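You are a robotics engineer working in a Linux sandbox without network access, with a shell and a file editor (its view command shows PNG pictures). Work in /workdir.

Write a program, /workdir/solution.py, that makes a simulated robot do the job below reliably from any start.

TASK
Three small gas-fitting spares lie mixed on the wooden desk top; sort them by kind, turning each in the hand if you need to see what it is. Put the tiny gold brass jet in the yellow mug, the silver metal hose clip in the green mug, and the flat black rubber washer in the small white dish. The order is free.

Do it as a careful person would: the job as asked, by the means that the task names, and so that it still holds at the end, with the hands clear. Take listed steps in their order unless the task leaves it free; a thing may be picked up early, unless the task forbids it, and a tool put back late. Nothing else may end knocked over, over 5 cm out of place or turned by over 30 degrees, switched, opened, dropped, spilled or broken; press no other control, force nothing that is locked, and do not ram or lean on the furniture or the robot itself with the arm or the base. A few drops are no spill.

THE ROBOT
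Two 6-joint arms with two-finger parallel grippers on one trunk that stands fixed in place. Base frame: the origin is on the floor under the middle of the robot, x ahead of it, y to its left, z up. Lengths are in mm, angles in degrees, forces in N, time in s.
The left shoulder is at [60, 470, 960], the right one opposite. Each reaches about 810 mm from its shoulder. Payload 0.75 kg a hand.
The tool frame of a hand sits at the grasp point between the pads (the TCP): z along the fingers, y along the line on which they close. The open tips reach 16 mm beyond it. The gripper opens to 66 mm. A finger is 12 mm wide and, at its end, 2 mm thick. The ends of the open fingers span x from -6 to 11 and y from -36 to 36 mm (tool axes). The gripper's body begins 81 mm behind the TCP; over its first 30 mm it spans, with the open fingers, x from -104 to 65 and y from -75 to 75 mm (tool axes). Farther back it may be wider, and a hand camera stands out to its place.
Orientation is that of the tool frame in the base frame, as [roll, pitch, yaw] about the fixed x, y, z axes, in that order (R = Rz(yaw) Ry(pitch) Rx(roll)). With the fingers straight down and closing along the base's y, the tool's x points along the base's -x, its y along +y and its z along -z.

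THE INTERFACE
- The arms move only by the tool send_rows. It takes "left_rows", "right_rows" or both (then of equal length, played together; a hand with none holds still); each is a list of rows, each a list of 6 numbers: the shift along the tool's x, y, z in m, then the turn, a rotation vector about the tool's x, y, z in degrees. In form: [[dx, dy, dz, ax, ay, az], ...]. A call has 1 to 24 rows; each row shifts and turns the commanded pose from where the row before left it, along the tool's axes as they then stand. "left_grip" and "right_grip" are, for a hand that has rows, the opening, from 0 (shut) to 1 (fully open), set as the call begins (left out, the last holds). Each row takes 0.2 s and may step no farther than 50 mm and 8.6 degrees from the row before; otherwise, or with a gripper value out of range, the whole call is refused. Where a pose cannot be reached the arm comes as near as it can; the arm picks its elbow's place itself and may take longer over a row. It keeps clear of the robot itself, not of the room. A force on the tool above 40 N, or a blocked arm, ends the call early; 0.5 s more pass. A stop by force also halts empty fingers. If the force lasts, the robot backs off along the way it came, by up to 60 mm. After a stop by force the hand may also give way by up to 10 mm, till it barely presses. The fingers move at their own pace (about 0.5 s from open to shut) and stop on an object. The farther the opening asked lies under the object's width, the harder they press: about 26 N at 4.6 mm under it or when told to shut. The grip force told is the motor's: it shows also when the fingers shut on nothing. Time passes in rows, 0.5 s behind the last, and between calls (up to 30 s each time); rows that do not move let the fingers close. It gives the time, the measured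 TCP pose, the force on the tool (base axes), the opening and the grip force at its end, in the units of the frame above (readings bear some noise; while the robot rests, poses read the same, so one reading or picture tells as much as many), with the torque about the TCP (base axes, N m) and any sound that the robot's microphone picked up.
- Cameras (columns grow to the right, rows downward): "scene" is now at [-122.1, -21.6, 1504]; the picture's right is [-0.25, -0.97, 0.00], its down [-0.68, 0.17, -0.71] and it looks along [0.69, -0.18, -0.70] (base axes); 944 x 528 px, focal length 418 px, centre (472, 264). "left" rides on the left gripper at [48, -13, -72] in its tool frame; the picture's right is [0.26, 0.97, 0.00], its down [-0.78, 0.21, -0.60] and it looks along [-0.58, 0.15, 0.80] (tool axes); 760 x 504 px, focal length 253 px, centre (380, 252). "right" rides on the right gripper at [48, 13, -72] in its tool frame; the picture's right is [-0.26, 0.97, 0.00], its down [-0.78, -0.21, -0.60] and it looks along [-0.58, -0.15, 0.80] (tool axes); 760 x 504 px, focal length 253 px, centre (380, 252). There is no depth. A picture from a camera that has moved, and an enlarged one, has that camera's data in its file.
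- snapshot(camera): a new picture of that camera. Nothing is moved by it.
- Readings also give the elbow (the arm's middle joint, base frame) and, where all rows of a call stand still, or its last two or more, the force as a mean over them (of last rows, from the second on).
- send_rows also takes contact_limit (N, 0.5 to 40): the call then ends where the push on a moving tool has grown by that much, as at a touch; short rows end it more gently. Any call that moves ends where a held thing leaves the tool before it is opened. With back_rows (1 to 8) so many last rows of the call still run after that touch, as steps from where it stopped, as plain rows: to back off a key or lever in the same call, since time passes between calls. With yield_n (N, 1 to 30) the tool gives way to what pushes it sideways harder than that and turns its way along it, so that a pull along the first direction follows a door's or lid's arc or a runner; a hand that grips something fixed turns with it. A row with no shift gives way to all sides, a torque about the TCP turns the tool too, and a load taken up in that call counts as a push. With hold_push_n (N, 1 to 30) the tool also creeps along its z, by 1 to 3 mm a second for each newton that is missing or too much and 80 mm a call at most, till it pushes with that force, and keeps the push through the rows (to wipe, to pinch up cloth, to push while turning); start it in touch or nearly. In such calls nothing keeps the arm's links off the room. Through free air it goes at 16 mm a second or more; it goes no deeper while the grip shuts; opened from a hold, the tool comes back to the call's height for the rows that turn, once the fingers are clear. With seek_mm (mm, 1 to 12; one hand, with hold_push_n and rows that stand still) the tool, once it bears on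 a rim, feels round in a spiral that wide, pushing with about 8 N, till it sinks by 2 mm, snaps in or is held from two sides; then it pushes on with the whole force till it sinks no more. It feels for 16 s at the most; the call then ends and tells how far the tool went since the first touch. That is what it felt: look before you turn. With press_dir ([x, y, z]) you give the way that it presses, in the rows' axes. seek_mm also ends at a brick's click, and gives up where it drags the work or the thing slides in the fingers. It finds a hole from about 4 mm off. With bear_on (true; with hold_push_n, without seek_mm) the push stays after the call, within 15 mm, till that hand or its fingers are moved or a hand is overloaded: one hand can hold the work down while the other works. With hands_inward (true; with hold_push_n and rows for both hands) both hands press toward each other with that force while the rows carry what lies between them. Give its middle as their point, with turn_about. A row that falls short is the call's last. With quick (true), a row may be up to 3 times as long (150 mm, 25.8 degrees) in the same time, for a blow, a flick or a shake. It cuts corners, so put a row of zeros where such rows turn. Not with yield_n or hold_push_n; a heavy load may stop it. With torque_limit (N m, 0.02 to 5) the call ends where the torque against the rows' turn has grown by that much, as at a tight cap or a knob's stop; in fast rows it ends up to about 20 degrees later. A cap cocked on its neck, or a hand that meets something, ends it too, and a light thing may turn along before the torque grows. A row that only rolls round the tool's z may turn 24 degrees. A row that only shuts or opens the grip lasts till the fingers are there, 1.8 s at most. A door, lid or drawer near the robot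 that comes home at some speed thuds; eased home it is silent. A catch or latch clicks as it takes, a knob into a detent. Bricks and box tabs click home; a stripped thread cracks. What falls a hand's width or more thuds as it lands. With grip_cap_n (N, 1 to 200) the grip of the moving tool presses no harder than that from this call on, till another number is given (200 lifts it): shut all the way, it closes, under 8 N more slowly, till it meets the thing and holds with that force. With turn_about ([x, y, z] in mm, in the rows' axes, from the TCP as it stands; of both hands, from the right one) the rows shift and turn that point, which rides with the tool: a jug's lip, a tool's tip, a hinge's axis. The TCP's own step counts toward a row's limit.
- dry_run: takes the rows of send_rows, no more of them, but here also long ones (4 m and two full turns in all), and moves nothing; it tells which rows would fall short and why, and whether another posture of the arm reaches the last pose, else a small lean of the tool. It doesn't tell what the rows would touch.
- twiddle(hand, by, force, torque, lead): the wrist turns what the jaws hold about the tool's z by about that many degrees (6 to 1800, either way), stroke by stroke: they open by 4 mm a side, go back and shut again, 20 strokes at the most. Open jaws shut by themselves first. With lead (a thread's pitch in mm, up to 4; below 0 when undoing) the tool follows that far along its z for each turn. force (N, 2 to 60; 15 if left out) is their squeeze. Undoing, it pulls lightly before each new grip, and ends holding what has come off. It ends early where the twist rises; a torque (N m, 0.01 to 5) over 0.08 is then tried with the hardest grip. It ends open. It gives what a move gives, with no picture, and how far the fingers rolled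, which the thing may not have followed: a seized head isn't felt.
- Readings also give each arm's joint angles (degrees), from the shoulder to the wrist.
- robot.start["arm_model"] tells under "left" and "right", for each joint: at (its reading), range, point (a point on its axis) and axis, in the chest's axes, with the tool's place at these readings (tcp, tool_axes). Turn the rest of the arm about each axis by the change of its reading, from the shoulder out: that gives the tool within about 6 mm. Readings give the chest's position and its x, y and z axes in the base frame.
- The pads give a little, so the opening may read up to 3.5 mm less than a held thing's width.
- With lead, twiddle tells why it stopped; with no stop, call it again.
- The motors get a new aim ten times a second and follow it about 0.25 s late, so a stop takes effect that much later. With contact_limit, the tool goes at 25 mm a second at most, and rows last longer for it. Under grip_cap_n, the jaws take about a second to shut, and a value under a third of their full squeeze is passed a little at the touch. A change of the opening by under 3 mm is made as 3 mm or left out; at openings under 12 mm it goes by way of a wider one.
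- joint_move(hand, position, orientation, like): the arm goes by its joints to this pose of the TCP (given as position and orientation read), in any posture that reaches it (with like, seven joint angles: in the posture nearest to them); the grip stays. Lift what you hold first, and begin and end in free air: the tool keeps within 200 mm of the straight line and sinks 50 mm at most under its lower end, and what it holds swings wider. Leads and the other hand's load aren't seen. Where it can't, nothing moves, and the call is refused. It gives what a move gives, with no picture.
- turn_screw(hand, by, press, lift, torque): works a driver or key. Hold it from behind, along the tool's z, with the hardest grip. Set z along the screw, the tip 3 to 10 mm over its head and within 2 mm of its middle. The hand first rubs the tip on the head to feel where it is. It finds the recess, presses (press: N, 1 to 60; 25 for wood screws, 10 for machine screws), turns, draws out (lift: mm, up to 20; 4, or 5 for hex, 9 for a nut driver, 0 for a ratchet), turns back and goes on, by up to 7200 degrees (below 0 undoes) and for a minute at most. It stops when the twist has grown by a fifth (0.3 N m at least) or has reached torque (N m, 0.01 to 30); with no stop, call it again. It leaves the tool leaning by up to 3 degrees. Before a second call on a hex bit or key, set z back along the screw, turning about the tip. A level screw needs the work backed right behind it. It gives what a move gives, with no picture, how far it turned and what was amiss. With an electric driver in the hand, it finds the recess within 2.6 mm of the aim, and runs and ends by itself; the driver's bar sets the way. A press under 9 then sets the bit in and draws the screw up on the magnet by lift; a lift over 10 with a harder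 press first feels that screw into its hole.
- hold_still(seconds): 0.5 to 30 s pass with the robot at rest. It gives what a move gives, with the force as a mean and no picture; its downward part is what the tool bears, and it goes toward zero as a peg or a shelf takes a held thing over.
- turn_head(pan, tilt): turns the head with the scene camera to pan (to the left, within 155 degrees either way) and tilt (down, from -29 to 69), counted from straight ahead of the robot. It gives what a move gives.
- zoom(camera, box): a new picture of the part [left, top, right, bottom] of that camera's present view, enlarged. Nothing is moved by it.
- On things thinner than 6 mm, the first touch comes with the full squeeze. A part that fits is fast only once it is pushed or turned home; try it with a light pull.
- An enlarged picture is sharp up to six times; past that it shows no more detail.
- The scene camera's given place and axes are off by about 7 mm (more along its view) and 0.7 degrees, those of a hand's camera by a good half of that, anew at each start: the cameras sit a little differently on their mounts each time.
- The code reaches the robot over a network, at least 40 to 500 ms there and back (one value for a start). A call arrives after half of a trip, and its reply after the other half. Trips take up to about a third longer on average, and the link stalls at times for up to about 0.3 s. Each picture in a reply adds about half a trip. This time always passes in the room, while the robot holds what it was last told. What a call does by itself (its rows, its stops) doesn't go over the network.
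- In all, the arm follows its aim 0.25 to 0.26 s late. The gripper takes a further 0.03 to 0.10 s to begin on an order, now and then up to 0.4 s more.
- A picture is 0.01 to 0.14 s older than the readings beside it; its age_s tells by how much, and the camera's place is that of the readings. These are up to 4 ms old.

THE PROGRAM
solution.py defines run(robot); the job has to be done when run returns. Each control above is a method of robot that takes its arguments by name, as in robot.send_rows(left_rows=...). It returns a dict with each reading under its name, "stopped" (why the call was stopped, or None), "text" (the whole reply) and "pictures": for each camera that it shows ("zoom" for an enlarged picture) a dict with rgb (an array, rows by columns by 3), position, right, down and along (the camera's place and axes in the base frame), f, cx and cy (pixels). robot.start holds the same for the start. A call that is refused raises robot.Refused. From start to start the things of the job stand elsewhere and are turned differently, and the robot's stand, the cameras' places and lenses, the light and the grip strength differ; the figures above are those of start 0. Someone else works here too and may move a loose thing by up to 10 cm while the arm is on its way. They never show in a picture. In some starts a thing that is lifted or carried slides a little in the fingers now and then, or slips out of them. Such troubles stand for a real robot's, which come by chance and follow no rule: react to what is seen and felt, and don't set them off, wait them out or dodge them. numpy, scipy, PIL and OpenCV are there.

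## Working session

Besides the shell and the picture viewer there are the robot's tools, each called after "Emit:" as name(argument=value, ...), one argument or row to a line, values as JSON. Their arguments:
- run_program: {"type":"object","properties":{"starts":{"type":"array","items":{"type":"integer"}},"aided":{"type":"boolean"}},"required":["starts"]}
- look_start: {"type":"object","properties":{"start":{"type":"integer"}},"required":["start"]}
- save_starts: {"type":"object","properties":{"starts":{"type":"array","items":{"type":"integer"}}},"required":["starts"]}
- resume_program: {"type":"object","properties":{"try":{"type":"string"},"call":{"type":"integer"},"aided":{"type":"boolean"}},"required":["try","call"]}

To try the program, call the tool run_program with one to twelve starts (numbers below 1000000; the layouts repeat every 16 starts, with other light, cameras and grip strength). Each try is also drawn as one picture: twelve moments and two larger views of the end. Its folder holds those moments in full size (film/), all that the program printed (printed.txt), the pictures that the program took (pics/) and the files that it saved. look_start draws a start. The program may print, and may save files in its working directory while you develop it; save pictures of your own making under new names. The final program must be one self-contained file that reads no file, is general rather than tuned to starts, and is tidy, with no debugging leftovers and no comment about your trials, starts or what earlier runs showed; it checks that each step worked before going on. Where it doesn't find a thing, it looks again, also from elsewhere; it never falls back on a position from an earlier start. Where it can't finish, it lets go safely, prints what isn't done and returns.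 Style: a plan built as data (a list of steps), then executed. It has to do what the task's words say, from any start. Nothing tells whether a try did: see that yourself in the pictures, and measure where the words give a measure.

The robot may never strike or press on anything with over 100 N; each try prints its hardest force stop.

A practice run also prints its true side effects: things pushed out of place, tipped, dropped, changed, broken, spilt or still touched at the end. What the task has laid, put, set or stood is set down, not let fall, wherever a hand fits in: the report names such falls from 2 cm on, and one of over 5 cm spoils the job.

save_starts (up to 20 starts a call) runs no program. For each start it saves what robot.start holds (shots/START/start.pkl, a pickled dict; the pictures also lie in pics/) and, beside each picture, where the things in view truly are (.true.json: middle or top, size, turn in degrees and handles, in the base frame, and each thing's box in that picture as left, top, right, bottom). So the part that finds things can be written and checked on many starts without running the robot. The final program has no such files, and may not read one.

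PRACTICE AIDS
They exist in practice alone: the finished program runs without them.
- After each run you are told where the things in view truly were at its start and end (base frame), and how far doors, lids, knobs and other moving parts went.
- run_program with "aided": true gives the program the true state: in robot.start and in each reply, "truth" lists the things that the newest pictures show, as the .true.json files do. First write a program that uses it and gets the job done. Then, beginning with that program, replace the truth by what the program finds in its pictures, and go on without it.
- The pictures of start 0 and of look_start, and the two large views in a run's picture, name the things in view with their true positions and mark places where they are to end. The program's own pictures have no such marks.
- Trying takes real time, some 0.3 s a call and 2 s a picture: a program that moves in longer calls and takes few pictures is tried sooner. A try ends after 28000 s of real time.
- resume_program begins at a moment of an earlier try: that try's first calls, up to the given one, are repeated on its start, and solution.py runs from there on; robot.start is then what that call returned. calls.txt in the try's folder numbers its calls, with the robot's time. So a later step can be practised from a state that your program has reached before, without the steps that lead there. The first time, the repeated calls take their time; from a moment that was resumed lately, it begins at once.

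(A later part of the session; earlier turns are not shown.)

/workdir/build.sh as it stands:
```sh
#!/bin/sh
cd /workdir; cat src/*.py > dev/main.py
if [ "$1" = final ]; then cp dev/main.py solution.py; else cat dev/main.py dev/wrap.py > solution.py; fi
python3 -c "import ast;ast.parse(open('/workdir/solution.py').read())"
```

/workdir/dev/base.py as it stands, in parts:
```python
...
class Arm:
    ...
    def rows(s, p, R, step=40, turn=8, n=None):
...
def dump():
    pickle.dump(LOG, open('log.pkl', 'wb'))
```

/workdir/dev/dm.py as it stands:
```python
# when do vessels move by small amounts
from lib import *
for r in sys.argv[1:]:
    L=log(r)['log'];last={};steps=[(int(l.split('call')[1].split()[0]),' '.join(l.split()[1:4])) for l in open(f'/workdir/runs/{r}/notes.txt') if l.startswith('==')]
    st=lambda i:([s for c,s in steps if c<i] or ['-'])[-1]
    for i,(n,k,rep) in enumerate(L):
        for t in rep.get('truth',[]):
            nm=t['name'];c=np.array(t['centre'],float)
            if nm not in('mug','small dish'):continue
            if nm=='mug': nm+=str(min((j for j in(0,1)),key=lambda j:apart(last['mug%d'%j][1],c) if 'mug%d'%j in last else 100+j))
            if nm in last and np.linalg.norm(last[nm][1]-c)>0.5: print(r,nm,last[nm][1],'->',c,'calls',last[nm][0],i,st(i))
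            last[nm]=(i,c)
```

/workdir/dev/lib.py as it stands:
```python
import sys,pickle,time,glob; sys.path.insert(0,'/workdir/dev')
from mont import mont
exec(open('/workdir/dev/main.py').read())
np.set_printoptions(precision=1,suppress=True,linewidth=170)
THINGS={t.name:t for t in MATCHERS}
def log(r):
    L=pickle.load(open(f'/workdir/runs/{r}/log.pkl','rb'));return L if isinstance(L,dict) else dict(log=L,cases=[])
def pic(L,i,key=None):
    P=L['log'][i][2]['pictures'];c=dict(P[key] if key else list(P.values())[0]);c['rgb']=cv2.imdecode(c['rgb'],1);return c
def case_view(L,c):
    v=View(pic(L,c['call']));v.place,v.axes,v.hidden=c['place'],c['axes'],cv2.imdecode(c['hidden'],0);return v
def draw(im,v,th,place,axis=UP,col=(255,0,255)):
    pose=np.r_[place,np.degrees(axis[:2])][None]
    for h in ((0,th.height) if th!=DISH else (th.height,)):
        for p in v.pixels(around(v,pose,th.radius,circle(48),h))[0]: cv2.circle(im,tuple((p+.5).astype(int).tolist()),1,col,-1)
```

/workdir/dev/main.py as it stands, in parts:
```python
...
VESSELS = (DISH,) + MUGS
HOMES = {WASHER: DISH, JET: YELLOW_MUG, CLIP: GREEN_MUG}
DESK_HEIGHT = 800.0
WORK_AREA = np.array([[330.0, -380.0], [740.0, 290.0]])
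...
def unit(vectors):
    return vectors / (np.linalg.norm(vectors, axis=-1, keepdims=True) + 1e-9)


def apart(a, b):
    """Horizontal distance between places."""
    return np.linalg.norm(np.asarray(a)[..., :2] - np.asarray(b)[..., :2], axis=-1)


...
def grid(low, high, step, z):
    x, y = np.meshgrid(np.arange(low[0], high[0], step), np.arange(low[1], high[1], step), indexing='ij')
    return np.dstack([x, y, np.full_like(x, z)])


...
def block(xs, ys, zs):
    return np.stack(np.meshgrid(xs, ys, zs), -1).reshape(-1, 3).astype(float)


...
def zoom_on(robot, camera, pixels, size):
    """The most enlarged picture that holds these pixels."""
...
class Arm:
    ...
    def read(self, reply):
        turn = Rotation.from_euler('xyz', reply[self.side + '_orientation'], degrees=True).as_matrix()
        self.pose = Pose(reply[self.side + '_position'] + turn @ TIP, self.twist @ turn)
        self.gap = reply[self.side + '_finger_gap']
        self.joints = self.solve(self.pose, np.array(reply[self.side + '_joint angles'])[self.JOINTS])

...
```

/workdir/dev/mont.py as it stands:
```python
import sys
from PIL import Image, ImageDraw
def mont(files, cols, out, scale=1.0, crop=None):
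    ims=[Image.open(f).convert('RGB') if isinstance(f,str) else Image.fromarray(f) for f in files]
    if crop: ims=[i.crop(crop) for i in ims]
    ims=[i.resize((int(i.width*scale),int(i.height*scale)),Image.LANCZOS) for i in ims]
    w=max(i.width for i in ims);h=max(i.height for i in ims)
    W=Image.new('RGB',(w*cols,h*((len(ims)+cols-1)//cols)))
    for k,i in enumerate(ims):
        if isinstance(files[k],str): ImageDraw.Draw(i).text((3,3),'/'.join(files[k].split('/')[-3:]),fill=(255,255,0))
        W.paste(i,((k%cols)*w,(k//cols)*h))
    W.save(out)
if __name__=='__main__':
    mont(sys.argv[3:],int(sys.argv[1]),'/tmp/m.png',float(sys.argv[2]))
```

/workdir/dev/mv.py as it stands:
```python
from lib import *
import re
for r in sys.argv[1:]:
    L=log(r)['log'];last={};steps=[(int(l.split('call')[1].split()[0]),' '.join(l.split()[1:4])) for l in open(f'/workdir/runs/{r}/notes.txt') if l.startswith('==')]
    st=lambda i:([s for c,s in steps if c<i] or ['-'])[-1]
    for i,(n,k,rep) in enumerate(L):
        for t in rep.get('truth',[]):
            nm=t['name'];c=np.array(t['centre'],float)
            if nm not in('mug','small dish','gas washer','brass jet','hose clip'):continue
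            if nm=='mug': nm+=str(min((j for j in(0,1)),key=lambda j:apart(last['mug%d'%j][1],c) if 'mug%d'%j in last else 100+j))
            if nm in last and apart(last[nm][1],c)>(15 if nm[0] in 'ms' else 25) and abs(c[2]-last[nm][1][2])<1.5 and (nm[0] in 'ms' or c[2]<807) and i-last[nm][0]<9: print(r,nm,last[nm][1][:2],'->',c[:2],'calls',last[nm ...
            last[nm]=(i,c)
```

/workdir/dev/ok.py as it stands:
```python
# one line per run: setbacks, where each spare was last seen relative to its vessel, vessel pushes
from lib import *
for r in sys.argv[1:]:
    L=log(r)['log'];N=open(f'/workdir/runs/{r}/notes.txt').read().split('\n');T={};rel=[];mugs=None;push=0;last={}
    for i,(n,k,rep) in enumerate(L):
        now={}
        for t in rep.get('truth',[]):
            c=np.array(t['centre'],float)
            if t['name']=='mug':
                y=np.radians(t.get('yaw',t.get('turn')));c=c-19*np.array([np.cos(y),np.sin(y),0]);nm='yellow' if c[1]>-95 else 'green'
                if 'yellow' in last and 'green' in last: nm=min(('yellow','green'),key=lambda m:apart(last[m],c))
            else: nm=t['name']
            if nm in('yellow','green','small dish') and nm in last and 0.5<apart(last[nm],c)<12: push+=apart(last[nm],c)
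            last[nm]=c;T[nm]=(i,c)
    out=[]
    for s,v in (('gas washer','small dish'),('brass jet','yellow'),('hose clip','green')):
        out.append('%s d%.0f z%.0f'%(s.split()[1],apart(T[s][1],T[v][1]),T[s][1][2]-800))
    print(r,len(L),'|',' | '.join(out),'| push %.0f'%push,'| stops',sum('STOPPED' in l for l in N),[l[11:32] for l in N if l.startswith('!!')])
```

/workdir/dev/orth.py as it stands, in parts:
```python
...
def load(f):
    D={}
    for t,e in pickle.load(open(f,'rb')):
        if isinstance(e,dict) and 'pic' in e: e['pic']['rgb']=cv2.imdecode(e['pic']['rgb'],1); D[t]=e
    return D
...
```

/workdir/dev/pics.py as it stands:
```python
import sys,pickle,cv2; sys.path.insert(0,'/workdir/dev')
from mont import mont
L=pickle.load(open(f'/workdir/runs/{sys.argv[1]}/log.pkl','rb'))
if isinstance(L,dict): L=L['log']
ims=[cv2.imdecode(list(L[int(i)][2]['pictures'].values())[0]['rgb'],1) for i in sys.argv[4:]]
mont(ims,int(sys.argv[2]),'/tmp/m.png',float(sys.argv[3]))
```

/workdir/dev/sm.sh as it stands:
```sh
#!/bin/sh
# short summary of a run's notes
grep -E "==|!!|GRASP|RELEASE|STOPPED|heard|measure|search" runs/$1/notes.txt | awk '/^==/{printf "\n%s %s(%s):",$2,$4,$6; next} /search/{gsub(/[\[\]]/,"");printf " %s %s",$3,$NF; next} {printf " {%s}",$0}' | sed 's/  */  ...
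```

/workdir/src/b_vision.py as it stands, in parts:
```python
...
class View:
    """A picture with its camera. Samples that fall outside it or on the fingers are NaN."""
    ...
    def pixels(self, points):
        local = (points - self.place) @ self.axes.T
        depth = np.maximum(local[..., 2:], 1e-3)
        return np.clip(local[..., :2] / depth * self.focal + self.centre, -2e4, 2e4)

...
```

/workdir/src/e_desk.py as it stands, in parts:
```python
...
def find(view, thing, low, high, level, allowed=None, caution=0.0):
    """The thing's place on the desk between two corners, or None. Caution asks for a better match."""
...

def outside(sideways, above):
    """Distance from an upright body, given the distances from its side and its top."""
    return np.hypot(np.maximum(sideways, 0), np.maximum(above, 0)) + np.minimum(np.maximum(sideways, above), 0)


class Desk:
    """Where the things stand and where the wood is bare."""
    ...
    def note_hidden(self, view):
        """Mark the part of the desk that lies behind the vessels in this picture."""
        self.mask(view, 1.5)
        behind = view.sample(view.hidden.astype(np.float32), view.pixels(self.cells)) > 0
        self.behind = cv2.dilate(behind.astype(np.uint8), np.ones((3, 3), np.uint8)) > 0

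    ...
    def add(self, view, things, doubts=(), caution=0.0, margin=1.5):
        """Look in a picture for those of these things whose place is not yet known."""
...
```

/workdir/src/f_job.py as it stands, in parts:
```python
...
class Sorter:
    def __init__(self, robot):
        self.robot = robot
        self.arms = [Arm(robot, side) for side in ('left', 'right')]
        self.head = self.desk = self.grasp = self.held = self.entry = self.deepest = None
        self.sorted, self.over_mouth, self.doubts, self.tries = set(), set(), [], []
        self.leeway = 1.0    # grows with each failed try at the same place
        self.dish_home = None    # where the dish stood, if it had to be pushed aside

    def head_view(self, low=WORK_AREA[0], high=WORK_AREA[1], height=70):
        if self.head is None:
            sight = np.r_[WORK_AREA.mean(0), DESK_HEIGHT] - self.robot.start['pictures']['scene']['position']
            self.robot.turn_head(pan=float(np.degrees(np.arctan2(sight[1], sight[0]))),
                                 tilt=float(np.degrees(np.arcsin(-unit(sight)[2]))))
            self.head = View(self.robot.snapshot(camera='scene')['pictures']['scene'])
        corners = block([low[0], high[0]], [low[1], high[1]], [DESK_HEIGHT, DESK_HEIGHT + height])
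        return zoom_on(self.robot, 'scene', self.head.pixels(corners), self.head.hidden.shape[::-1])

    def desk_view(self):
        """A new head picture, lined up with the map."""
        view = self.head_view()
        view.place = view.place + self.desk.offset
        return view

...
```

```bash
cd /workdir; python3 - <<'E'
p='src/e_desk.py'; s=open(p).read()
s=s.replace('''def outside(sideways, above):''','''def distance_error(view):
    """How far along its view the head camera sits from where it is said to, by the vessels' known size."""
    places = {vessel: find(view, vessel, *WORK_AREA, DESK_HEIGHT, caution=-0.15) for vessel in VESSELS}
    fits = [measure(view, vessel, place, tilt=1.0) for vessel, place in places.items() if place is not None]
    heights = [fit.place[2] - DESK_HEIGHT for fit in fits if fit.match > 0.75]
    return view.axes[2] / -view.axes[2, 2] * np.median(heights or [0.0])


def outside(sideways, above):''')
open(p,'w').write(s)
p='src/f_job.py'; s=open(p).read()
old=s[s.index("    def head_view(self, low"):s.index("    def desk_view(self):")]
new='''    def aim_head(self):
        sight = np.r_[WORK_AREA.mean(0), DESK_HEIGHT] - self.robot.start['pictures']['scene']['position']
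        self.robot.turn_head(pan=float(np.degrees(np.arctan2(sight[1], sight[0]))),
                             tilt=float(np.degrees(np.arcsin(-unit(sight)[2]))))
        self.head = View(self.robot.snapshot(camera='scene')['pictures']['scene'])
        self.head_error = distance_error(self.head_view())

    def head_view(self, low=WORK_AREA[0], high=WORK_AREA[1], height=70):
        if self.head is None:
            self.aim_head()
        corners = block([low[0], high[0]], [low[1], high[1]], [DESK_HEIGHT, DESK_HEIGHT + height])
        view = zoom_on(self.robot, 'scene', self.head.pixels(corners), self.head.hidden.shape[::-1])
        view.place = view.place + self.head_error
        return view

'''
s=s.replace(old,new)
s=s.replace('''        self.leeway = 1.0    # grows''','''        self.head_error = np.zeros(3)
        self.leeway = 1.0    # grows''')
open(p,'w').write(s)
E
./build.sh; cd dev; cat > dz2.py <<'E'
from lib import *
import os,re,lib
_s=search; last={}
def search(view,thing,places,step):
    r=_s(view,thing,places,step); last.setdefault(thing.name,r); return r
lib.search=search
_m=measure; fits=[]
def measure(*a,**k):
    r=_m(*a,**k); fits.append(r); return r
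lib.measure=measure
seen=set();rows=[]
names={'small dish':'white dish','gas washer':'rubber washer'}
for r in sorted(os.listdir('../runs'))[::-1]:
    if not re.match(r'0(1[5-9]|2\d)_',r) or not os.path.exists(f'../runs/{r}/log.pkl'): continue
    st=r.split('start')[1]
    if st in seen: continue
    L=log(r)
    cs=[c for c in L['cases'] if c['thing']=='white dish' and c['place'][2]>1400]
    tr={t['name']:t['centre'] for t in L['log'][0][2].get('truth',[])}
    if not cs or 'small dish' not in tr or cs[0]['call']>10: continue
    seen.add(st); c=cs[0]; v=View(pic(L,c['call']))
    old={}
    for c2 in L['cases']:
        if c2['call']==c['call']: old.setdefault(c2['thing'],c2['match'])
    fits.clear(); e=distance_error(v); v.place=v.place+e; last.clear()
    d=Desk(v,800.); d.note_hidden(v); d.add(v,HOMES,caution=0.1)
    order=['yellow mug','green mug','white dish','rubber washer','brass jet','hose clip']
    rows.append([old.get(n,0) for n in order]+[last[n].match for n in order]+[f.place[2]-800 for f in fits]+[np.nan]*(3-len(fits))+list(c['found'][:2]-tr['small dish'][:2])+list(last['white dish'].place[:2]-tr['small dish'][:2]))
    if st in ('183','187','137','30'): print(st,np.round(rows[-1],2).tolist())
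R=np.array(rows); np.set_printoptions(precision=2,suppress=True,linewidth=170)
print('min',R.min(0)); print('mean',np.nanmean(R,0)); print('sd',np.nanstd(R,0)); print(np.nanstd(R[:,12]-R[:,13]),np.nanstd(R[:,12]-R[:,14]))
E
time python3 dz2.py
```

```text
187 [0.59, 0.62, 0.67, 0.96, 0.75, 0.64, 0.87, 0.86, 0.93, 0.96, 0.73, 0.6, 31.54, 22.4, 22.58, 12.9, -4.74, 10.36, -7.27]
183 [0.53, 0.6, 0.56, 0.95, 0.75, 0.79, 0.87, 0.85, 0.95, 0.94, 0.72, 0.78, 33.59, 26.74, 25.78, 26.36, -5.93, 22.44, -11.78]
137 [0.75, 0.76, 0.96, 0.97, 0.73, 0.64, 0.89, 0.87, 0.97, 0.97, 0.75, 0.63, -17.2, -22.34, -21.79, -17.07, 0.83, -15.05, 5.04]
30 [0.62, 0.75, 0.79, 0.96, 0.65, 0.64, 0.89, 0.86, 0.93, 0.95, 0.63, 0.65, 24.51, 21.13, 16.5, 7.69, 8.18, 4.09, 4.29]
min [  0.53   0.6    0.56   0.3    0.05   0.29   0.82   0.78   0.93   0.3    0.12   0.29 -17.2  -22.34 -21.79 -25.34 -18.09 -25.69 -20.07]
mean [ 0.82  0.82  0.93  0.95  0.72  0.69  0.88  0.86  0.96  0.95  0.71  0.68  9.6   4.95  5.22 -1.29 -0.7  -1.87 -1.57]
sd [ 0.08  0.05  0.06  0.08  0.09  0.1   0.01  0.02  0.01  0.08  0.08  0.1   9.4   9.1   8.67 10.44  7.5   9.91  7.71]
2.411893151596261 2.1842522610892954
real	2m32.795s
user	2m46.836s
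sys	0m1.728s
```

```bash
cd /workdir; ./build.sh; grep -n "distance_error\|head_error\|note_hidden\|look_closer\|painted" src/*.py; awk 'length>120' dev/main.py | wc -l; python3 -m pyflakes dev/main.py 2>/dev/null | head
```

```text
src/e_desk.py:21:def distance_error(view):
src/e_desk.py:47:    def note_hidden(self, view):
src/e_desk.py:115:        bare, painted, light = self.surface(view)
src/e_desk.py:119:        return ((was_covered & bare & lit) | (was_bare & painted)).sum() * self.CELL ** 2
src/f_job.py:92:        self.head_error = np.zeros(3)
src/f_job.py:101:        self.head_error = distance_error(self.head_view())
src/f_job.py:108:        view.place = view.place + self.head_error
src/f_job.py:137:    def look_closer(self, wanted):
src/f_job.py:147:        self.look_closer(VESSELS)
src/f_job.py:148:        self.desk.note_hidden(view)
src/f_job.py:150:        self.look_closer(spares)
0
```

Emit:
run_program(
  starts=[183,187,137],
  aided=true,
)

```text
start 183: the program ran to its end; ended at 254 s after 174 calls; force stops 0; side effects: none; picture: runs/029_start183/film.png
truly, at the start (base frame, mm): brass jet middle [480.0, -151.0, 806.0], turned 83.0 degrees; mug middle [608.0, -40.0, 847.0], turned 0.0 degrees; hose clip middle [502.0, -83.0, 804.0], turned 63.0 degrees; mug middle [598.0, -150.0, 847.0], turned 0.0 degrees; gas washer middle [483.0, 75.0, 801.0], turned 40.0 degrees; small dish middle [560.0, 70.0, 818.0], turned -90.0 degrees; calculator equals key middle [518.0, 202.0, 825.0], slid to -0.0 (shut 0.0, open 3.0); calculator zero key middle [516.0, 231.0, 825.0], slid to -0.0 (shut 0.0, open 3.0); calculator plus key middle [549.0, 175.0, 825.0], slid to -0.0 (shut 0.0, open 3.0); gas receipt middle [530.0,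 -300.0, 800.0], its own corners [[469.0, -360.0, 800.0], [567.0, -378.0, 800.0], [591.0, -240.0, 800.0], [493.0, -222.0, 800.0]], 100% lying open; calculator nine key middle [547.0, 204.0, 825.0], slid to -0.0 (shut 0.0, open 3.0); calculator clear key middle [514.0, 259.0, 825.0], slid to -0.0 (shut 0.0, open 3.0); calculator eight key middle [545.0, 233.0, 825.0], slid to -0.0 (shut 0.0, open 3.0); calculator minus key middle [578.0, 177.0, 825.0], slid to -0.0 (shut 0.0, open 3.0); calculator seven key middle [543.0, 261.0, 825.0], slid to -0.0 (shut 0.0, open 3.0); calculator six key middle [575.0, 206.0, 825.0], slid to -0.0 (shut 0.0, open 3.0)
truly, at the end (base frame, mm): mug middle [608.0, -40.0, 847.0], turned 0.0 degrees; mug middle [598.0, -150.0, 847.0], turned 0.0 degrees; gas washer middle [553.0, 81.0, 805.0], turned 14.0 degrees; small dish middle [553.0, 81.0, 818.0], turned -93.0 degrees; calculator clear key middle [514.0, 259.0, 825.0], slid to -0.0 (shut 0.0, open 3.0); calculator zero key middle [516.0, 231.0, 825.0], slid to -0.0 (shut 0.0, open 3.0); calculator seven key middle [543.0, 261.0, 825.0], slid to -0.0 (shut 0.0, open 3.0); calculator equals key middle [518.0, 202.0, 825.0], slid to -0.0 (shut 0.0, open 3.0); calculator eight key middle [545.0, 233.0, 825.0], slid to -0.0 (shut 0.0, open 3.0); garlic roll middle [508.0, -491.0, 823.0]; gas receipt middle [530.0, -300.0, 800.0], its own corners [[469.0, -360.0, 800.0], [567.0, -378.0, 800.0], [591.0, -240.0, 800.0], [493.0, -222.0, 800.0]], 100% lying open; calculator nine key middle [547.0, 204.0, 825.0], slid to -0.0 (shut 0.0, open 3.0); calculator four key middle [571.0, 264.0, 825.0], slid to -0.0 (shut 0.0, open 3.0); calculator five key middle [573.0, 235.0, 825.0], slid to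 -0.0 (shut 0.0, open 3.0); calculator plus key middle [549.0, 175.0, 825.0], slid to -0.0 (shut 0.0, open 3.0); calculator six key middle [575.0, 206.0, 825.0], slid to -0.0 (shut 0.0, open 3.0)
truly, parts that move: calculator equals key slides from 0 (shut) to 3 (open) mm: -0 at the start, -0 to -0 on the way, -0 at the end; calculator zero key slides from 0 (shut) to 3 (open) mm: -0 at the start, -0 to -0 on the way, -0 at the end; calculator plus key slides from 0 (shut) to 3 (open) mm: -0 at the start, -0 to -0 on the way, -0 at the end; calculator nine key slides from 0 (shut) to 3 (open) mm: -0 at the start, -0 to -0 on the way, -0 at the end; calculator clear key slides from 0 (shut) to 3 (open) mm: -0 at the start, -0 to -0 on the way, -0 at the end; calculator eight key slides from 0 (shut) to 3 (open) mm: -0 at the start, -0 to -0 on the way, -0 at the end; calculator minus key slides from 0 (shut) to 3 (open) mm: -0 at the start, -0 to -0 on the way, -0 at the end; calculator seven key slides from 0 (shut) to 3 (open) mm: -0 at the start, -0 to -0 on the way, -0 at the end
rubber washer: the white dish was moved
Done: rubber washer into the white dish
Done: brass jet into the yellow mug
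Done: hose clip into the green mug
calls 174 pics 70 cpu 25

start 187: the program ran to its end; ended at 237 s after 162 calls; force stops 0; side effects: none; picture: runs/029_start187/film.png
truly, at the start (base frame, mm): brass jet middle [560.0, -105.0, 806.0], turned 92.0 degrees; mug middle [658.0, -40.0, 847.0], turned 0.0 degrees; hose clip middle [561.0, -28.0, 804.0], turned -133.0 degrees; mug middle [648.0, -150.0, 847.0], turned 0.0 degrees; gas washer middle [500.0, 110.0, 801.0], turned 125.0 degrees; small dish middle [589.0, 61.0, 818.0], turned 84.0 degrees; gas receipt middle [580.0, -300.0, 800.0], its own corners [[519.0, -360.0, 800.0], [617.0, -378.0, 800.0], [641.0, -240.0, 800.0], [543.0, -222.0, 800.0]], 100% lying open; calculator equals key middle [568.0, 202.0, 825.0], slid to -0.0 (shut 0.0, open 3.0); calculator zero key middle [566.0, 231.0, 825.0], slid to -0.0 (shut 0.0, open 3.0); calculator plus key middle [599.0, 175.0, 825.0], slid to -0.0 (shut 0.0, open 3.0); calculator clear key middle [564.0, 259.0, 825.0], slid to -0.0 (shut 0.0, open 3.0); calculator nine key middle [597.0, 204.0, 825.0], slid to -0.0 (shut 0.0, open 3.0)
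truly, at the end (base frame, mm): brass jet middle [642.0, -23.0, 813.0], turned -137.0 degrees; mug middle [658.0, -40.0, 847.0], turned 0.0 degrees; hose clip middle [602.0, -136.0, 811.0], turned -116.0 degrees; mug middle [620.0, -138.0, 847.0], turned 2.0 degrees; gas washer middle [589.0, 61.0, 805.0], turned 120.0 degrees; small dish middle [589.0, 61.0, 818.0], turned 84.0 degrees; calculator clear key middle [564.0, 259.0, 825.0], slid to -0.0 (shut 0.0, open 3.0); calculator zero key middle [566.0, 231.0, 825.0], slid to -0.0 (shut 0.0, open 3.0); garlic roll middle [558.0, -491.0, 823.0]; calculator equals key middle [568.0, 202.0, 825.0], slid to -0.0 (shut 0.0, open 3.0); gas receipt middle [580.0, -300.0, 800.0], its own corners [[519.0, -360.0, 800.0], [617.0, -378.0, 800.0], [641.0, -240.0, 800.0], [543.0, -222.0, 800.0]], 100% lying open; calculator seven key middle [593.0, 261.0, 825.0], slid to -0.0 (shut 0.0, open 3.0); calculator eight key middle [595.0, 233.0, 825.0], slid to -0.0 (shut 0.0, open 3.0)
truly, parts that move: calculator equals key slides from 0 (shut) to 3 (open) mm: -0 at the start, -0 to -0 on the way, -0 at the end; calculator zero key slides from 0 (shut) to 3 (open) mm: -0 at the start, -0 to -0 on the way, -0 at the end; calculator plus key slides from 0 (shut) to 3 (open) mm: -0 at the start, -0 to -0 on the way, -0 at the end; calculator clear key slides from 0 (shut) to 3 (open) mm: -0 at the start, -0 to -0 on the way, -0 at the end; calculator nine key slides from 0 (shut) to 3 (open) mm: -0 at the start, -0 to -0 on the way, -0 at the end; calculator seven key slides from 0 (shut) to 3 (open) mm: -0 at the start, -0 to -0 on the way, -0 at the end; calculator eight key slides from 0 (shut) to 3 (open) mm: -0 at the start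, -0 to -0 on the way, -0 at the end; calculator four key slides from 0 (shut) to 3 (open) mm: -0 at the start, -0 to -0 on the way, -0 at the end
brass jet: something on the desk was moved
Done: rubber washer into the white dish
Done: brass jet into the yellow mug
Done: hose clip into the green mug
calls 162 pics 63 cpu 23

start 137: the program ran to its end; ended at 255 s after 193 calls; force stops 0; side effects: none; picture: runs/029_start137/film.png
truly, at the start (base frame, mm): brass jet middle [493.0, 89.0, 806.0], turned -136.0 degrees; mug middle [608.0, -40.0, 847.0], turned 0.0 degrees; hose clip middle [492.0, -161.0, 804.0], turned 124.0 degrees; mug middle [598.0, -150.0, 847.0], turned 0.0 degrees; gas washer middle [486.0, 11.0, 801.0], turned 160.0 degrees; small dish middle [573.0, 65.0, 818.0], turned 2.0 degrees; calculator equals key middle [518.0, 202.0, 825.0], slid to -0.0 (shut 0.0, open 3.0); calculator zero key middle [516.0, 231.0, 825.0], slid to -0.0 (shut 0.0, open 3.0); calculator plus key middle [549.0, 175.0, 825.0], slid to -0.0 (shut 0.0, open 3.0); calculator clear key middle [514.0, 259.0, 825.0], slid to -0.0 (shut 0.0, open 3.0); gas receipt middle [530.0, -300.0, 800.0], its own corners [[469.0, -360.0, 800.0], [567.0, -378.0, 800.0], [591.0, -240.0, 800.0], [493.0, -222.0, 800.0]], 100% lying open; calculator nine key middle [547.0, 204.0, 825.0], slid to -0.0 (shut 0.0, open 3.0); calculator eight key middle [545.0, 233.0, 825.0], slid to -0.0 (shut 0.0, open 3.0); calculator seven key middle [543.0, 261.0, 825.0], slid to -0.0 (shut 0.0, open 3.0); calculator minus key middle [578.0, 177.0, 825.0], slid to -0.0 (shut 0.0, open 3.0); calculator six key middle [575.0, 206.0, 825.0], slid to -0.0 (shut 0.0, open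 3.0)
truly, at the end (base frame, mm): mug middle [608.0, -40.0, 847.0], turned 0.0 degrees; hose clip middle [592.0, -140.0, 811.0], turned 139.0 degrees; mug middle [598.0, -150.0, 847.0], turned 0.0 degrees; gas washer middle [571.0, 66.0, 805.0], turned 164.0 degrees; small dish middle [573.0, 65.0, 818.0], turned 2.0 degrees; calculator clear key middle [514.0, 259.0, 825.0], slid to -0.0 (shut 0.0, open 3.0); calculator zero key middle [516.0, 231.0, 825.0], slid to -0.0 (shut 0.0, open 3.0); calculator seven key middle [543.0, 261.0, 825.0], slid to -0.0 (shut 0.0, open 3.0); calculator equals key middle [518.0, 202.0, 825.0], slid to -0.0 (shut 0.0, open 3.0); garlic roll middle [508.0, -491.0, 823.0]; gas receipt middle [530.0, -300.0, 800.0], its own corners [[469.0, -360.0, 800.0], [567.0, -378.0, 800.0], [591.0, -240.0, 800.0], [493.0, -222.0, 800.0]], 100% lying open; calculator eight key middle [545.0, 233.0, 825.0], slid to -0.0 (shut 0.0, open 3.0); calculator nine key middle [547.0, 204.0, 825.0], slid to -0.0 (shut 0.0, open 3.0); calculator four key middle [571.0, 264.0, 825.0], slid to -0.0 (shut 0.0, open 3.0); calculator five key middle [573.0, 235.0, 825.0], slid to -0.0 (shut 0.0, open 3.0); calculator plus key middle [549.0, 175.0, 825.0], slid to -0.0 (shut 0.0, open 3.0)
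truly, parts that move: calculator equals key slides from 0 (shut) to 3 (open) mm: -0 at the start, -0 to -0 on the way, -0 at the end; calculator zero key slides from 0 (shut) to 3 (open) mm: -0 at the start, -0 to -0 on the way, -0 at the end; calculator plus key slides from 0 (shut) to 3 (open) mm: -0 at the start, -0 to -0 on the way, -0 at the end; calculator clear key slides from 0 (shut) to 3 (open) mm: -0 at the start, -0 to -0 on the way, -0 at the end; calculator nine key slides from 0 (shut) to 3 (open) mm: -0 at the start, -0 to -0 on the way, -0 at the end; calculator eight key slides from 0 (shut) to 3 (open) mm: -0 at the start, -0 to -0 on the way, -0 at the end; calculator seven key slides from 0 (shut) to 3 (open) mm: -0 at the start, -0 to -0 on the way, -0 at the end; calculator minus key slides from 0 (shut) to 3 (open) mm: -0 at the start, -0 to -0 on the way, -0 at the end
brass jet: the hand camera does not show it
brass jet: it was put down for the other hand
Done: rubber washer into the white dish
Done: brass jet into the yellow mug
Done: hose clip into the green mug
calls 193 pics 77 cpu 30
```

```bash
cd /workdir/dev; R=$(ls ../runs | grep ^029_); python3 ok.py $R; python3 dm.py $R; python3 mv.py $R; cd ..; dev/sm.sh 029_start183 | head -24; echo; dev/sm.sh 029_start137 | sed -n 9,16p
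```

```text
029_start137 194 | washer d2 z5 | jet d8 z13 | clip d16 z11 | push 0 | stops 0 ['the hand camera does ', 'it was put down for t']
029_start183 175 | washer d0 z5 | jet d16 z12 | clip d7 z11 | push 6 | stops 0 ['the white dish was mo']
029_start187 163 | washer d0 z5 | jet d17 z13 | clip d3 z11 | push 0 | stops 0 ['something on the desk']
029_start183 small dish [560.  70. 818.] -> [535.  87. 818.] calls 14 15 approach rubber washer
029_start183 small dish [535.  87. 818.] -> [540.  84. 830.] calls 21 22 approach rubber washer
029_start183 small dish [540.  84. 830.] -> [553.  81. 819.] calls 24 25 land rubber washer
029_start183 small dish [553.  81. 819.] -> [553.  81. 818.] calls 25 26 land rubber washer
029_start187 mug1 [ 648. -150.  847.] -> [ 620. -138.  847.] calls 63 64 approach brass jet
029_start183 small dish [560.  70.] -> [535.  87.] calls 14 15 approach rubber washer | approach rubber washer
029_start187 mug1 [ 648. -150.] -> [ 620. -138.] calls 63 64 approach brass jet | approach brass jet

free_hands washer(0):
locate washer(4): dish 0.57 mug 0.53 mug 0.61 { measure white dish [551. 60. 833.8] [-0.3 -0.1] 0.96} { measure yellow mug [588.5 -48.3 826.7] [-0. -0.1] 0.88} { measure green mug [ 579.1 -157.9 825.9] [-0.3 0.3] 0.85} mug 0.87 mug 0.85 dish 0.95 washer 0.94 jet 0.72 clip 0.77 washer 0.00 { GRASP left swivel 30 lean 15 knee 60 clear 18.9 handles [0, -5]}
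approach washer(8): washer 0.92 washer 0.94 washer 0.94 washer 0.92 washer 0.92 washer 0.92
land washer(24): washer 0.92
grip washer(35):
carry washer(38): mug 0.87 mug 0.84 dish 0.35 { RELEASE lean 25 entry [ 1.5 -2.6 43.5] deep [ 1.5 -2.6 7.5]} dish 0.50 { measure white dish [555.5 79.3 804.9] [-0.6 0.8] 0.58}
put washer(41): dish 0.48 { measure white dish [569.5 73.1 796.5] [4.1 6.3] 0.61} {!! SETBACK the white dish was moved}
free_hands jet(43):
locate jet(56): mug 0.87 mug 0.84 dish 0.95 washer 0.94 jet 0.73 clip 0.77 washer 0.00 { GRASP right swivel 0 lean 9 knee 60 clear 17.6 handles [0, -5]}
approach jet(57): jet 0.65 jet 0.71 jet 0.80 jet 0.66 jet 0.68 jet 0.70
land jet(72): jet 0.73
grip jet(81):
carry jet(83): mug 0.89 mug 0.05 dish 0.95 { RELEASE lean 40 entry [-13.8 -11.2 109. ] deep [ 3.2 2.6 83. ]} mug 0.77 { measure yellow mug [587.3 -28.9 801. ] [ 0.2 -1.5] 0.79}
put jet(86): mug 0.77 { measure yellow mug [587. -28.3 800.8] [ 0.1 -1.8] 0.79}
confirm jet(92):
free_hands clip(93):
locate clip(95): mug 0.88 mug 0.84 dish 0.95 washer 0.94 jet 0.06 clip 0.77 washer 0.00 { GRASP right swivel -30 lean 18 knee 60 clear 17.4 handles [0, 0]}
approach clip(96): clip 0.80 washer 0.35 clip 0.78 washer 0.00 clip 0.81 washer 0.21 clip 0.83 washer 0.21 clip 0.84 washer 0.02 clip 0.86 washer 0.00
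land clip(111): clip 0.87 washer 0.00
grip clip(119):
carry clip(121): mug 0.21 mug 0.00 dish 0.95 { RELEASE lean 20 entry [ -6.9 -4.3 109. ] deep [ 4.9 3.1 71. ]} mug 0.78 { measure green mug [ 576.9 -145.7 800.2] [ 1.3 -0.3] 0.77}
put clip(124): mug 0.75 { measure green mug [ 576.9 -145.6 799. ] [ 1.3 -0.1] 0.79}
confirm clip(130):

confirm washer(53): washer 0.95
free_hands jet(54):
locate jet(56): mug 0.89 mug 0.87 dish 0.97 washer 0.34 jet 0.75 clip 0.64 washer 0.00 { GRASP left swivel 15 lean 9 knee 60 clear 20.1 handles [0, -5]}
approach jet(57): jet 0.68 jet 0.74 jet 0.70 jet 0.00 {!! SETBACK the hand camera does not show it}
free_hands clip(65):
locate clip(67): mug 0.89 mug 0.86 dish 0.97 washer 0.35 jet 0.74 clip 0.64 washer 0.00 { GRASP right swivel -15 lean 9 knee 60 clear 18.1 handles [0, 0]}
approach clip(68): clip 0.80 washer 0.19 clip 0.62 washer 0.00 clip 0.76 washer 0.42 clip 0.77 washer 0.35 clip 0.81 washer 0.09 clip 0.85 washer 0.30
land clip(84): clip 0.87 washer 0.08
```

```bash
cd /workdir; awk '/== approach rubber washer call 8/,/== grip rubber/' runs/029_start183/notes.txt | cut -c1-170 | grep -v "lens\|twist" | head -42; cd dev; python3 pics.py 029_start183 3 0.66 11 14 17 20 19 22
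```

```text
== approach rubber washer call 8 t 9.8
  move#9 l to [486.5  67.5 927. ] d [ 227.8 -272.7 -146.1] off [-0.6  2.  -3.1] rot [ 0.5  0.3 -0.1] gap 37.1 F [-20.6  22.6  -5.1] lag [ 0.22 -0.25 -1.25 -0.13  0.27  0.
  [pic call 10 zoom]
  search rubber washer [480.   70.8 800. ] 0.92
  [pic call 11 zoom]
  CHANGE 18
  search rubber washer [507.  63. 800.] 0.94
  move#12 l to [463.9  74.4 910. ] d [-22.    4.9 -13.9] off [ 0.1 -0.8 -4.8] rot [0.5 0.4 0.1] gap 37.1 F [ 19.  -20.7   1. ] lag [ 0.08 -3.4   1.04 -0.15 -1.    0.06]
  [pic call 13 zoom]
  search rubber washer [480.2  70.3 800. ] 0.94
  [pic call 14 zoom]
  CHANGE 54
  move#15 l to [476.6  71.1 862. ] d [ 12.6  -2.5 -43.2] off [-0.9  2.9 -6.1] rot [ 0.3  0.3 -0.1] gap 37.1 F [-0.5 -1.1  5.1] lag [ 0.02 -0.27 -0.12 -0.24 -0.22  0.26]
  move#16 l to [476.6  71.1 862. ] d [ 0.9 -2.9  6.1] off [1.2 1.5 2.4] rot [ 0.1 -0.1 -0. ] gap 37.1 F [-1.8  2.  -8.8] lag [ 0.25 -2.99 -0.76 -0.14  0.09  0.3 ]
  [pic call 17 zoom]
  search rubber washer [481.2  72.  800. ] 0.92
  [pic call 18 zoom]
  CHANGE 171
  move#19 l to [479.2  74.5 838.1] d [  1.5   2.  -26.3] off [-2.  -1.4 -2.1] rot [-0.2  0.3  0.1] gap 37.1 F [ 3.5 -4.5  5.6] lag [-0.15 -0.37 -0.1  -0.1  -0.13 -0.37]
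  [pic call 20 zoom]
  search rubber washer [483.6  73.1 800.1] 0.92
  [pic call 21 zoom]
  CHANGE 324
  move#22 l to [480.1  73.5 819.6] d [  2.8   0.4 -16.4] off [-0.6 -0.5 -1.2] rot [-0.1 -0.1 -0.5] gap 37.1 F [-16.3  16.1   1.1] lag [-0.18 -0.27 -1.2  -0.2   0.4   0.06
  [pic call 23 zoom]
  search rubber washer [482.9  72.9 801.6] 0.92
  [pic call 24 zoom]
  CHANGE 54
== land rubber washer call 24 t 30.0
  move#25 l to [480.1  73.5 811.2] d [ 0.5  0.5 -7.1] off [-1.1  1.  -0.4] rot [ 0.3  0.3 -0. ] gap 37.1 F [ 2.8 -5.7  6.6] lag [-0.15 -0.29 -0.09 -0.24 -0.1   0.33]
  move#26 l to [480.1  73.5 811.2] d [ 1.1 -1.   0.4] off [-0.5  1.2 -2.7] rot [0.2 0.  0.4] gap 37.1 F [ 3.6 -5.4  4.3] lag [-0.18 -0.4  -0.39  0.1   0.21 -0.23]
  move#27 l to [480.1  73.5 811.2] d [ 0.5 -1.2  2.7] off [ 1.3 -0.6  2.2] rot [-0.1 -0.2  0.3] gap 37.1 F [ 5.  -5.6 -6.6] lag [-0.14 -2.99 -0.8   0.1  -0.01 -0.36]
  move#28 l to [480.1  73.5 811.2] d [-1.3  0.6 -2.2] off [ 1.3 -0.6  3.3] rot [-0.1 -0.3 -0.1] gap 37.1 F [ 17.9 -18.2  -5.6] lag [-0.13 -2.81  0.1   0.17  0.1  -0.21]
  move#29 l to [480.1  73.5 807.7] d [-1.3  0.6 -6.8] off [-2.   0.7 -1. ] rot [ 0.1  0.4 -0.2] gap 37.1 F [ 3.1 -4.4  5.8] lag [-0.14 -0.23 -0.18 -0.17 -0.06  0.19]
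  move#30 l to [480.1  73.5 804.2] d [ 2.  -0.7 -2.5] off [-0.1  1.6  0.7] rot [ 0.4 -0.  -0.3] gap 37.1 F [-9.8 10.3  2.3] lag [-0.14 -0.14 -0.98  0.05 -0.15  0.09]
  move#31 l to [480.1  73.5 800.7] d [ 0.1 -1.6 -4.2] off [0.7 0.8 1.2] rot [ 0.2 -0.1  0.1] gap 37.1 F [-9.6 10.1  3.6] lag [-0.12 -0.23 -0.89  0.38 -0.16 -0.23]
  move#32 l to [480.1  73.5 797.2] d [-0.7 -0.8 -4.7] off [0.9 0.3 4.1] rot [-0.2 -0.3 -0. ] gap 37.3 F [ 10.4 -11.9  13.3] lag [-0.07  0.25 -0.2   0.18  0.23 -0.11]
  move#33 l to [480.1  73.5 793.7] d [-0.9 -0.3 -7.6] off [ 0.8 -0.   7.6] rot [-0.2 -0.3  0.3] gap 37.8 F [-15.6  18.2  10. ] lag [ 0.21  0.47 -0.82  0.37 -0.39 -0.46]
  move#34 l to [480.1  73.5 798.3] d [-0.8  0.  -3. ] off [0.8 0.  3.1] rot [-0.1 -0.3 -0.1] gap 37.6 F [-13.2  15.1   5.6] lag [ 0.21  0.07 -0.96  0.37  0.05 -0.25]
  TOUCH 801.4
  [pic call 35 zoom]
  search rubber washer [482.9  73.  801.4] 0.92Traceback (most recent call last):
  File "/workdir/dev/pics.py", line 5, in <module>
    ims=[cv2.imdecode(list(L[int(i)][2]['pictures'].values())[0]['rgb'],1) for i in sys.argv[4:]]
                      ~~~~~~~~~~~~~~~~~~~~~~~~~~~~~~~~~~~~~~~^^^
IndexError: list index out of range
```

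```bash
cd /workdir/dev; python3 pics.py 029_start183 2 0.85 14 13 18 17 21 20
```

```text
(no output)
```

View /tmp/m.png

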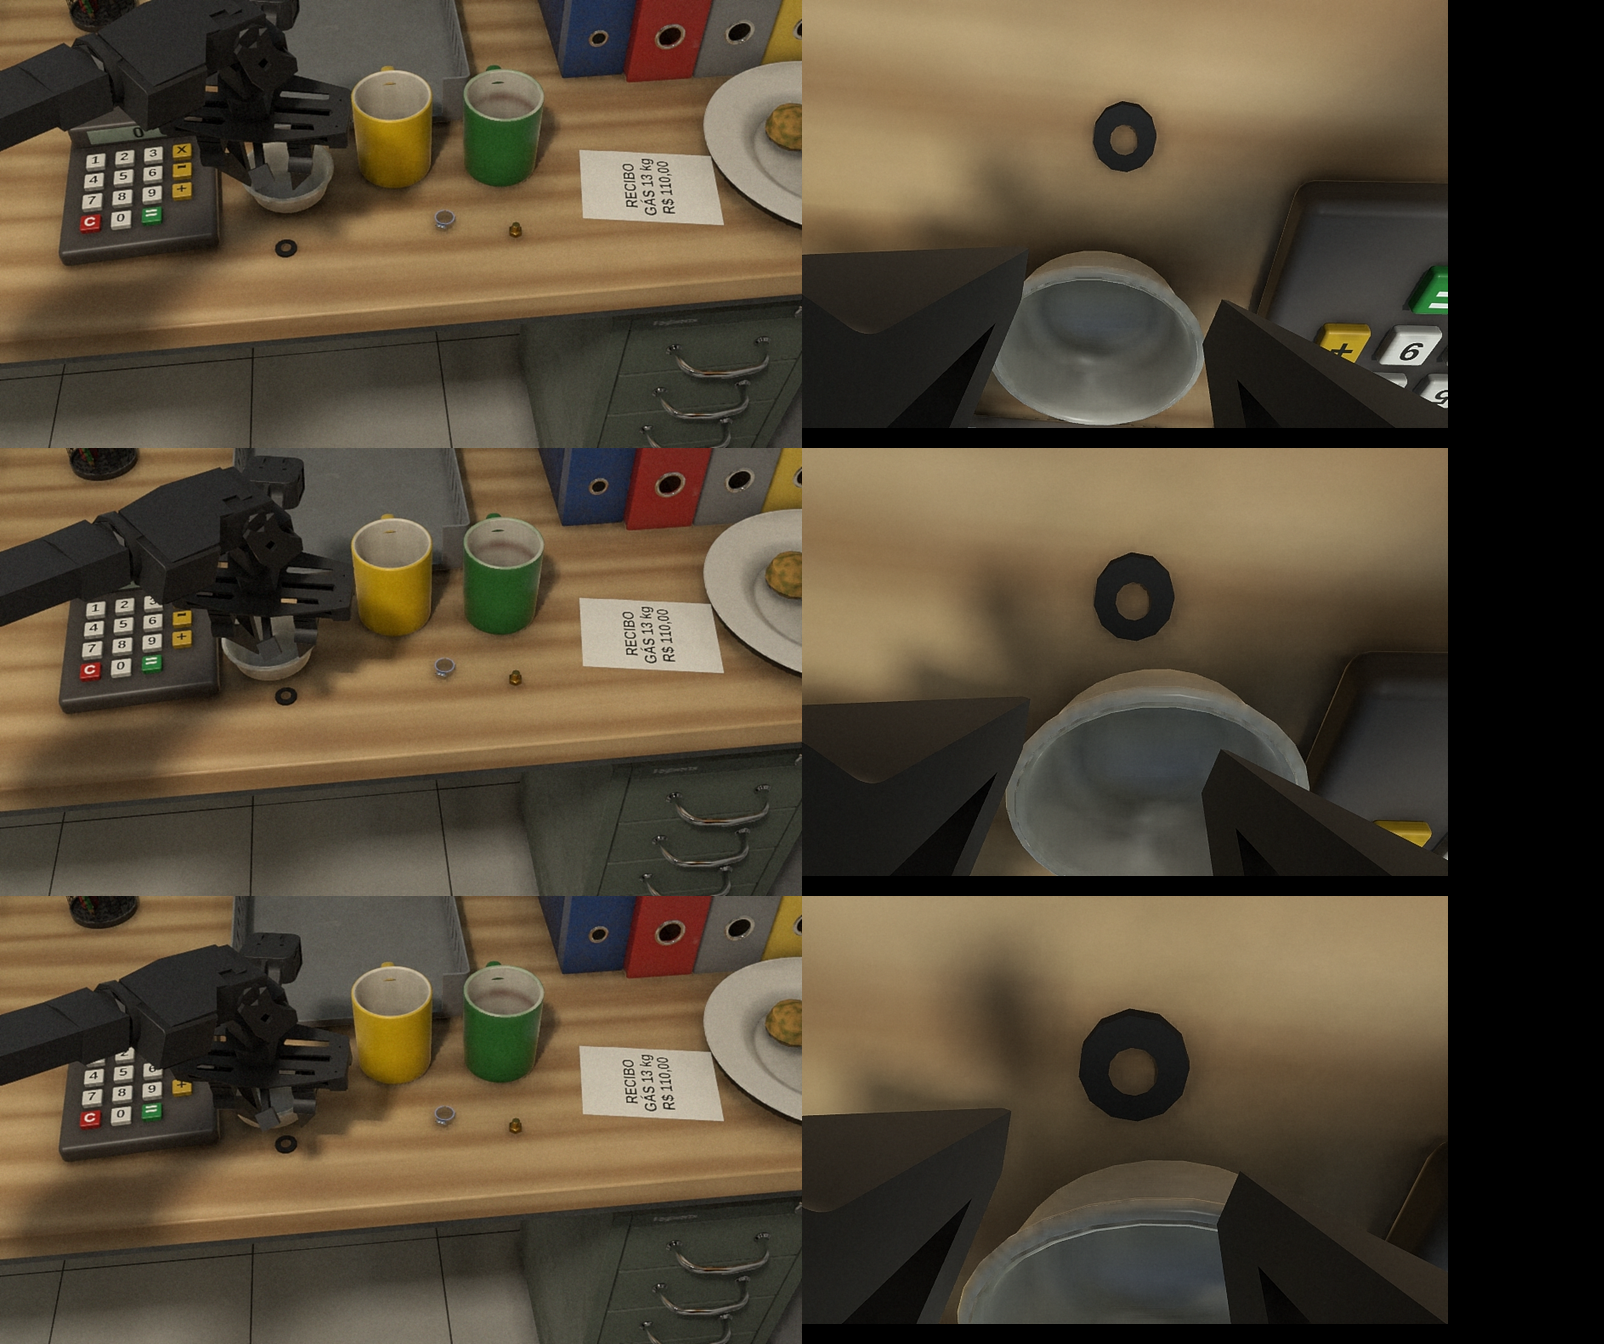

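```bash
cd /workdir/dev; cat > wv.py <<'E'
# vessels as the hand pictures of the approach show them, relative to the spare, against the head's map and the truth
from lib import *
import os,re,pickle
TN={'rubber washer':'gas washer','brass jet':'brass jet','hose clip':'hose clip'}
out=[]
for r in sorted(os.listdir('../runs')):
    if not re.match(sys.argv[1],r) or not os.path.exists(f'../runs/{r}/log.pkl'): continue
    L=log(r); notes=open(f'../runs/{r}/notes.txt').read().split('\n')
    steps=[(int(m.group(3)),m.group(1),m.group(2)) for m in (re.match(r'== (\w+) (\w+ \w+|- -) call (\d+)',n) for n in notes) if m]
    truth={};tr=[]
    for n,k,rep in L['log']:
        for t in rep.get('truth',[]) or []: truth[t['name']]=np.array(t['centre'])
        tr.append(dict(truth))
    for (a,act,sp),(b,_,_),(a0,_,_) in zip(steps[1:],steps[2:],steps):
        if act!='approach': continue
        head={}
        for c in L['cases']:
            if a0<c['call']<=a and c['place'][2]>1400 and c['found'] is not None and c['match']>THINGS[c['thing']].sure+0.1 and not (c['thing']=='rubber washer' and (c['high']-c['low'])[1]<30): head[c['thing']]=(c['found'],c['call'])
        if sp not in head: continue
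        hs=[c for c in L['cases'] if a<c['call']<=b and c['place'][2]<1400 and c['thing']==sp and c['found'] is not None and c['match']>THINGS[sp].sure]
        for k,c in enumerate(hs):
            v=case_view(L,c)
            for ves in VESSELS:
                if ves.name not in head: continue
                s=search(v,ves,grid(c['found']-100,c['found']+100,5,c['found'][2]).reshape(-1,3),5)
                if s.match<0.35: continue
                dev=apart(s.place-c['found'],head[ves.name][0]-head[sp][0])
                moved=max(apart(tr[c['call']][n],tr[a][n]) for n in tr[a] if n in ('small dish',TN[sp]) or n.startswith('mug'))
                out.append((r,c['call'],k,ves.name,s.match,float(dev),float(apart(s.place,c['found'])),float(moved)))
pickle.dump(out,open('/tmp/wv.pkl','wb'))
E
time python3 wv.py '02[2689]_'; python3 - <<'E'
import pickle,numpy as np
O=pickle.load(open('/tmp/wv.pkl','rb'))
for name,sure in (('white dish',.55),('yellow mug',.42),('green mug',.42)):
    o=[x for x in O if x[3]==name and x[4]>sure and x[7]<3]
    print(name,len(o))
    for k in range(5):
        d=[x[5] for x in o if x[2]==k]
        if d: print('  stage',k,len(d),np.round(np.percentile(d,[50,90,100]),1))
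    print('  worst',[(x[0][4:],x[1],x[2],round(x[4],2),round(x[5]),round(x[6])) for x in sorted(o,key=lambda x:-x[5])[:10]])
print('moved',[(x[0],x[1],x[2],x[3][:5],round(x[4],2),round(x[5]),round(x[7])) for x in O if x[7]>=3])
E
```

```text
white dish 92
  stage 0 47 [  5.8  12.3 336.4]
  stage 1 42 [ 5.5 10.5 21.9]
  stage 2 3 [ 9.3 26.4 30.7]
  worst [('start169', 108, 0, 0.57, 336, 104), ('start150', 81, 2, 0.67, 31, 56), ('start150', 78, 1, 0.55, 22, 64), ('start153', 138, 0, 0.61, 16, 63), ('start168', 9, 0, 0.71, 16, 88), ('start176', 9, 0, 0.64, 14, 111), ('start152', 9, 0, 0.65, 14, 89), ('start168', 12, 1, 0.84, 14, 88), ('start152', 12, 1, 0.67, 14, 88), ('start205', 12, 1, 0.98, 11, 98)]
yellow mug 28
  stage 0 17 [ 6.9 10.4 14.7]
  stage 1 11 [6.  8.4 8.7]
  worst [('start161', 89, 0, 0.44, 15, 99), ('start176', 104, 0, 0.53, 12, 102), ('start173', 91, 0, 0.51, 9, 126), ('start177', 83, 0, 0.43, 9, 105), ('start205', 12, 1, 0.52, 9, 70), ('start163', 67, 1, 0.51, 8, 143), ('start183', 98, 0, 0.43, 8, 101), ('start205', 9, 0, 0.6, 8, 69), ('start157', 12, 1, 0.61, 8, 70), ('start173', 12, 1, 0.55, 8, 71)]
green mug 43
  stage 0 30 [ 4.6 11.2 35.1]
  stage 1 12 [ 5.3  7.3 34. ]
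  stage 2 1 [7.8 7.8 7.8]
  worst [('start163', 67, 0, 0.61, 35, 107), ('start161', 92, 1, 0.51, 34, 65), ('start205', 56, 0, 0.45, 13, 140), ('start173', 9, 0, 0.57, 12, 133), ('start189', 9, 0, 0.45, 11, 132), ('start163', 70, 2, 0.43, 8, 91), ('start161', 89, 0, 0.61, 8, 87), ('start221', 52, 1, 0.42, 7, 80), ('start163', 106, 0, 0.48, 7, 106), ('start154', 87, 0, 0.43, 6, 83)]
moved [('026_start173', 47, 0, 'white', 0.4, 306, 31), ('026_start173', 47, 0, 'green', 0.51, 35, 31), ('026_start175', 51, 1, 'white', 0.46, 317, 30), ('026_start175', 51, 1, 'green', 0.46, 27, 30), ('028_start205', 50, 0, 'white', 0.36, 305, 31), ('028_start205', 50, 0, 'green', 0.56, 30, 31), ('029_start183', 17, 2, 'white', 0.65, 29, 30), ('029_start187', 65, 1, 'green', 0.38, 33, 30)]
real	2m5.002s
user	2m4.068s
sys	0m0.948s
```

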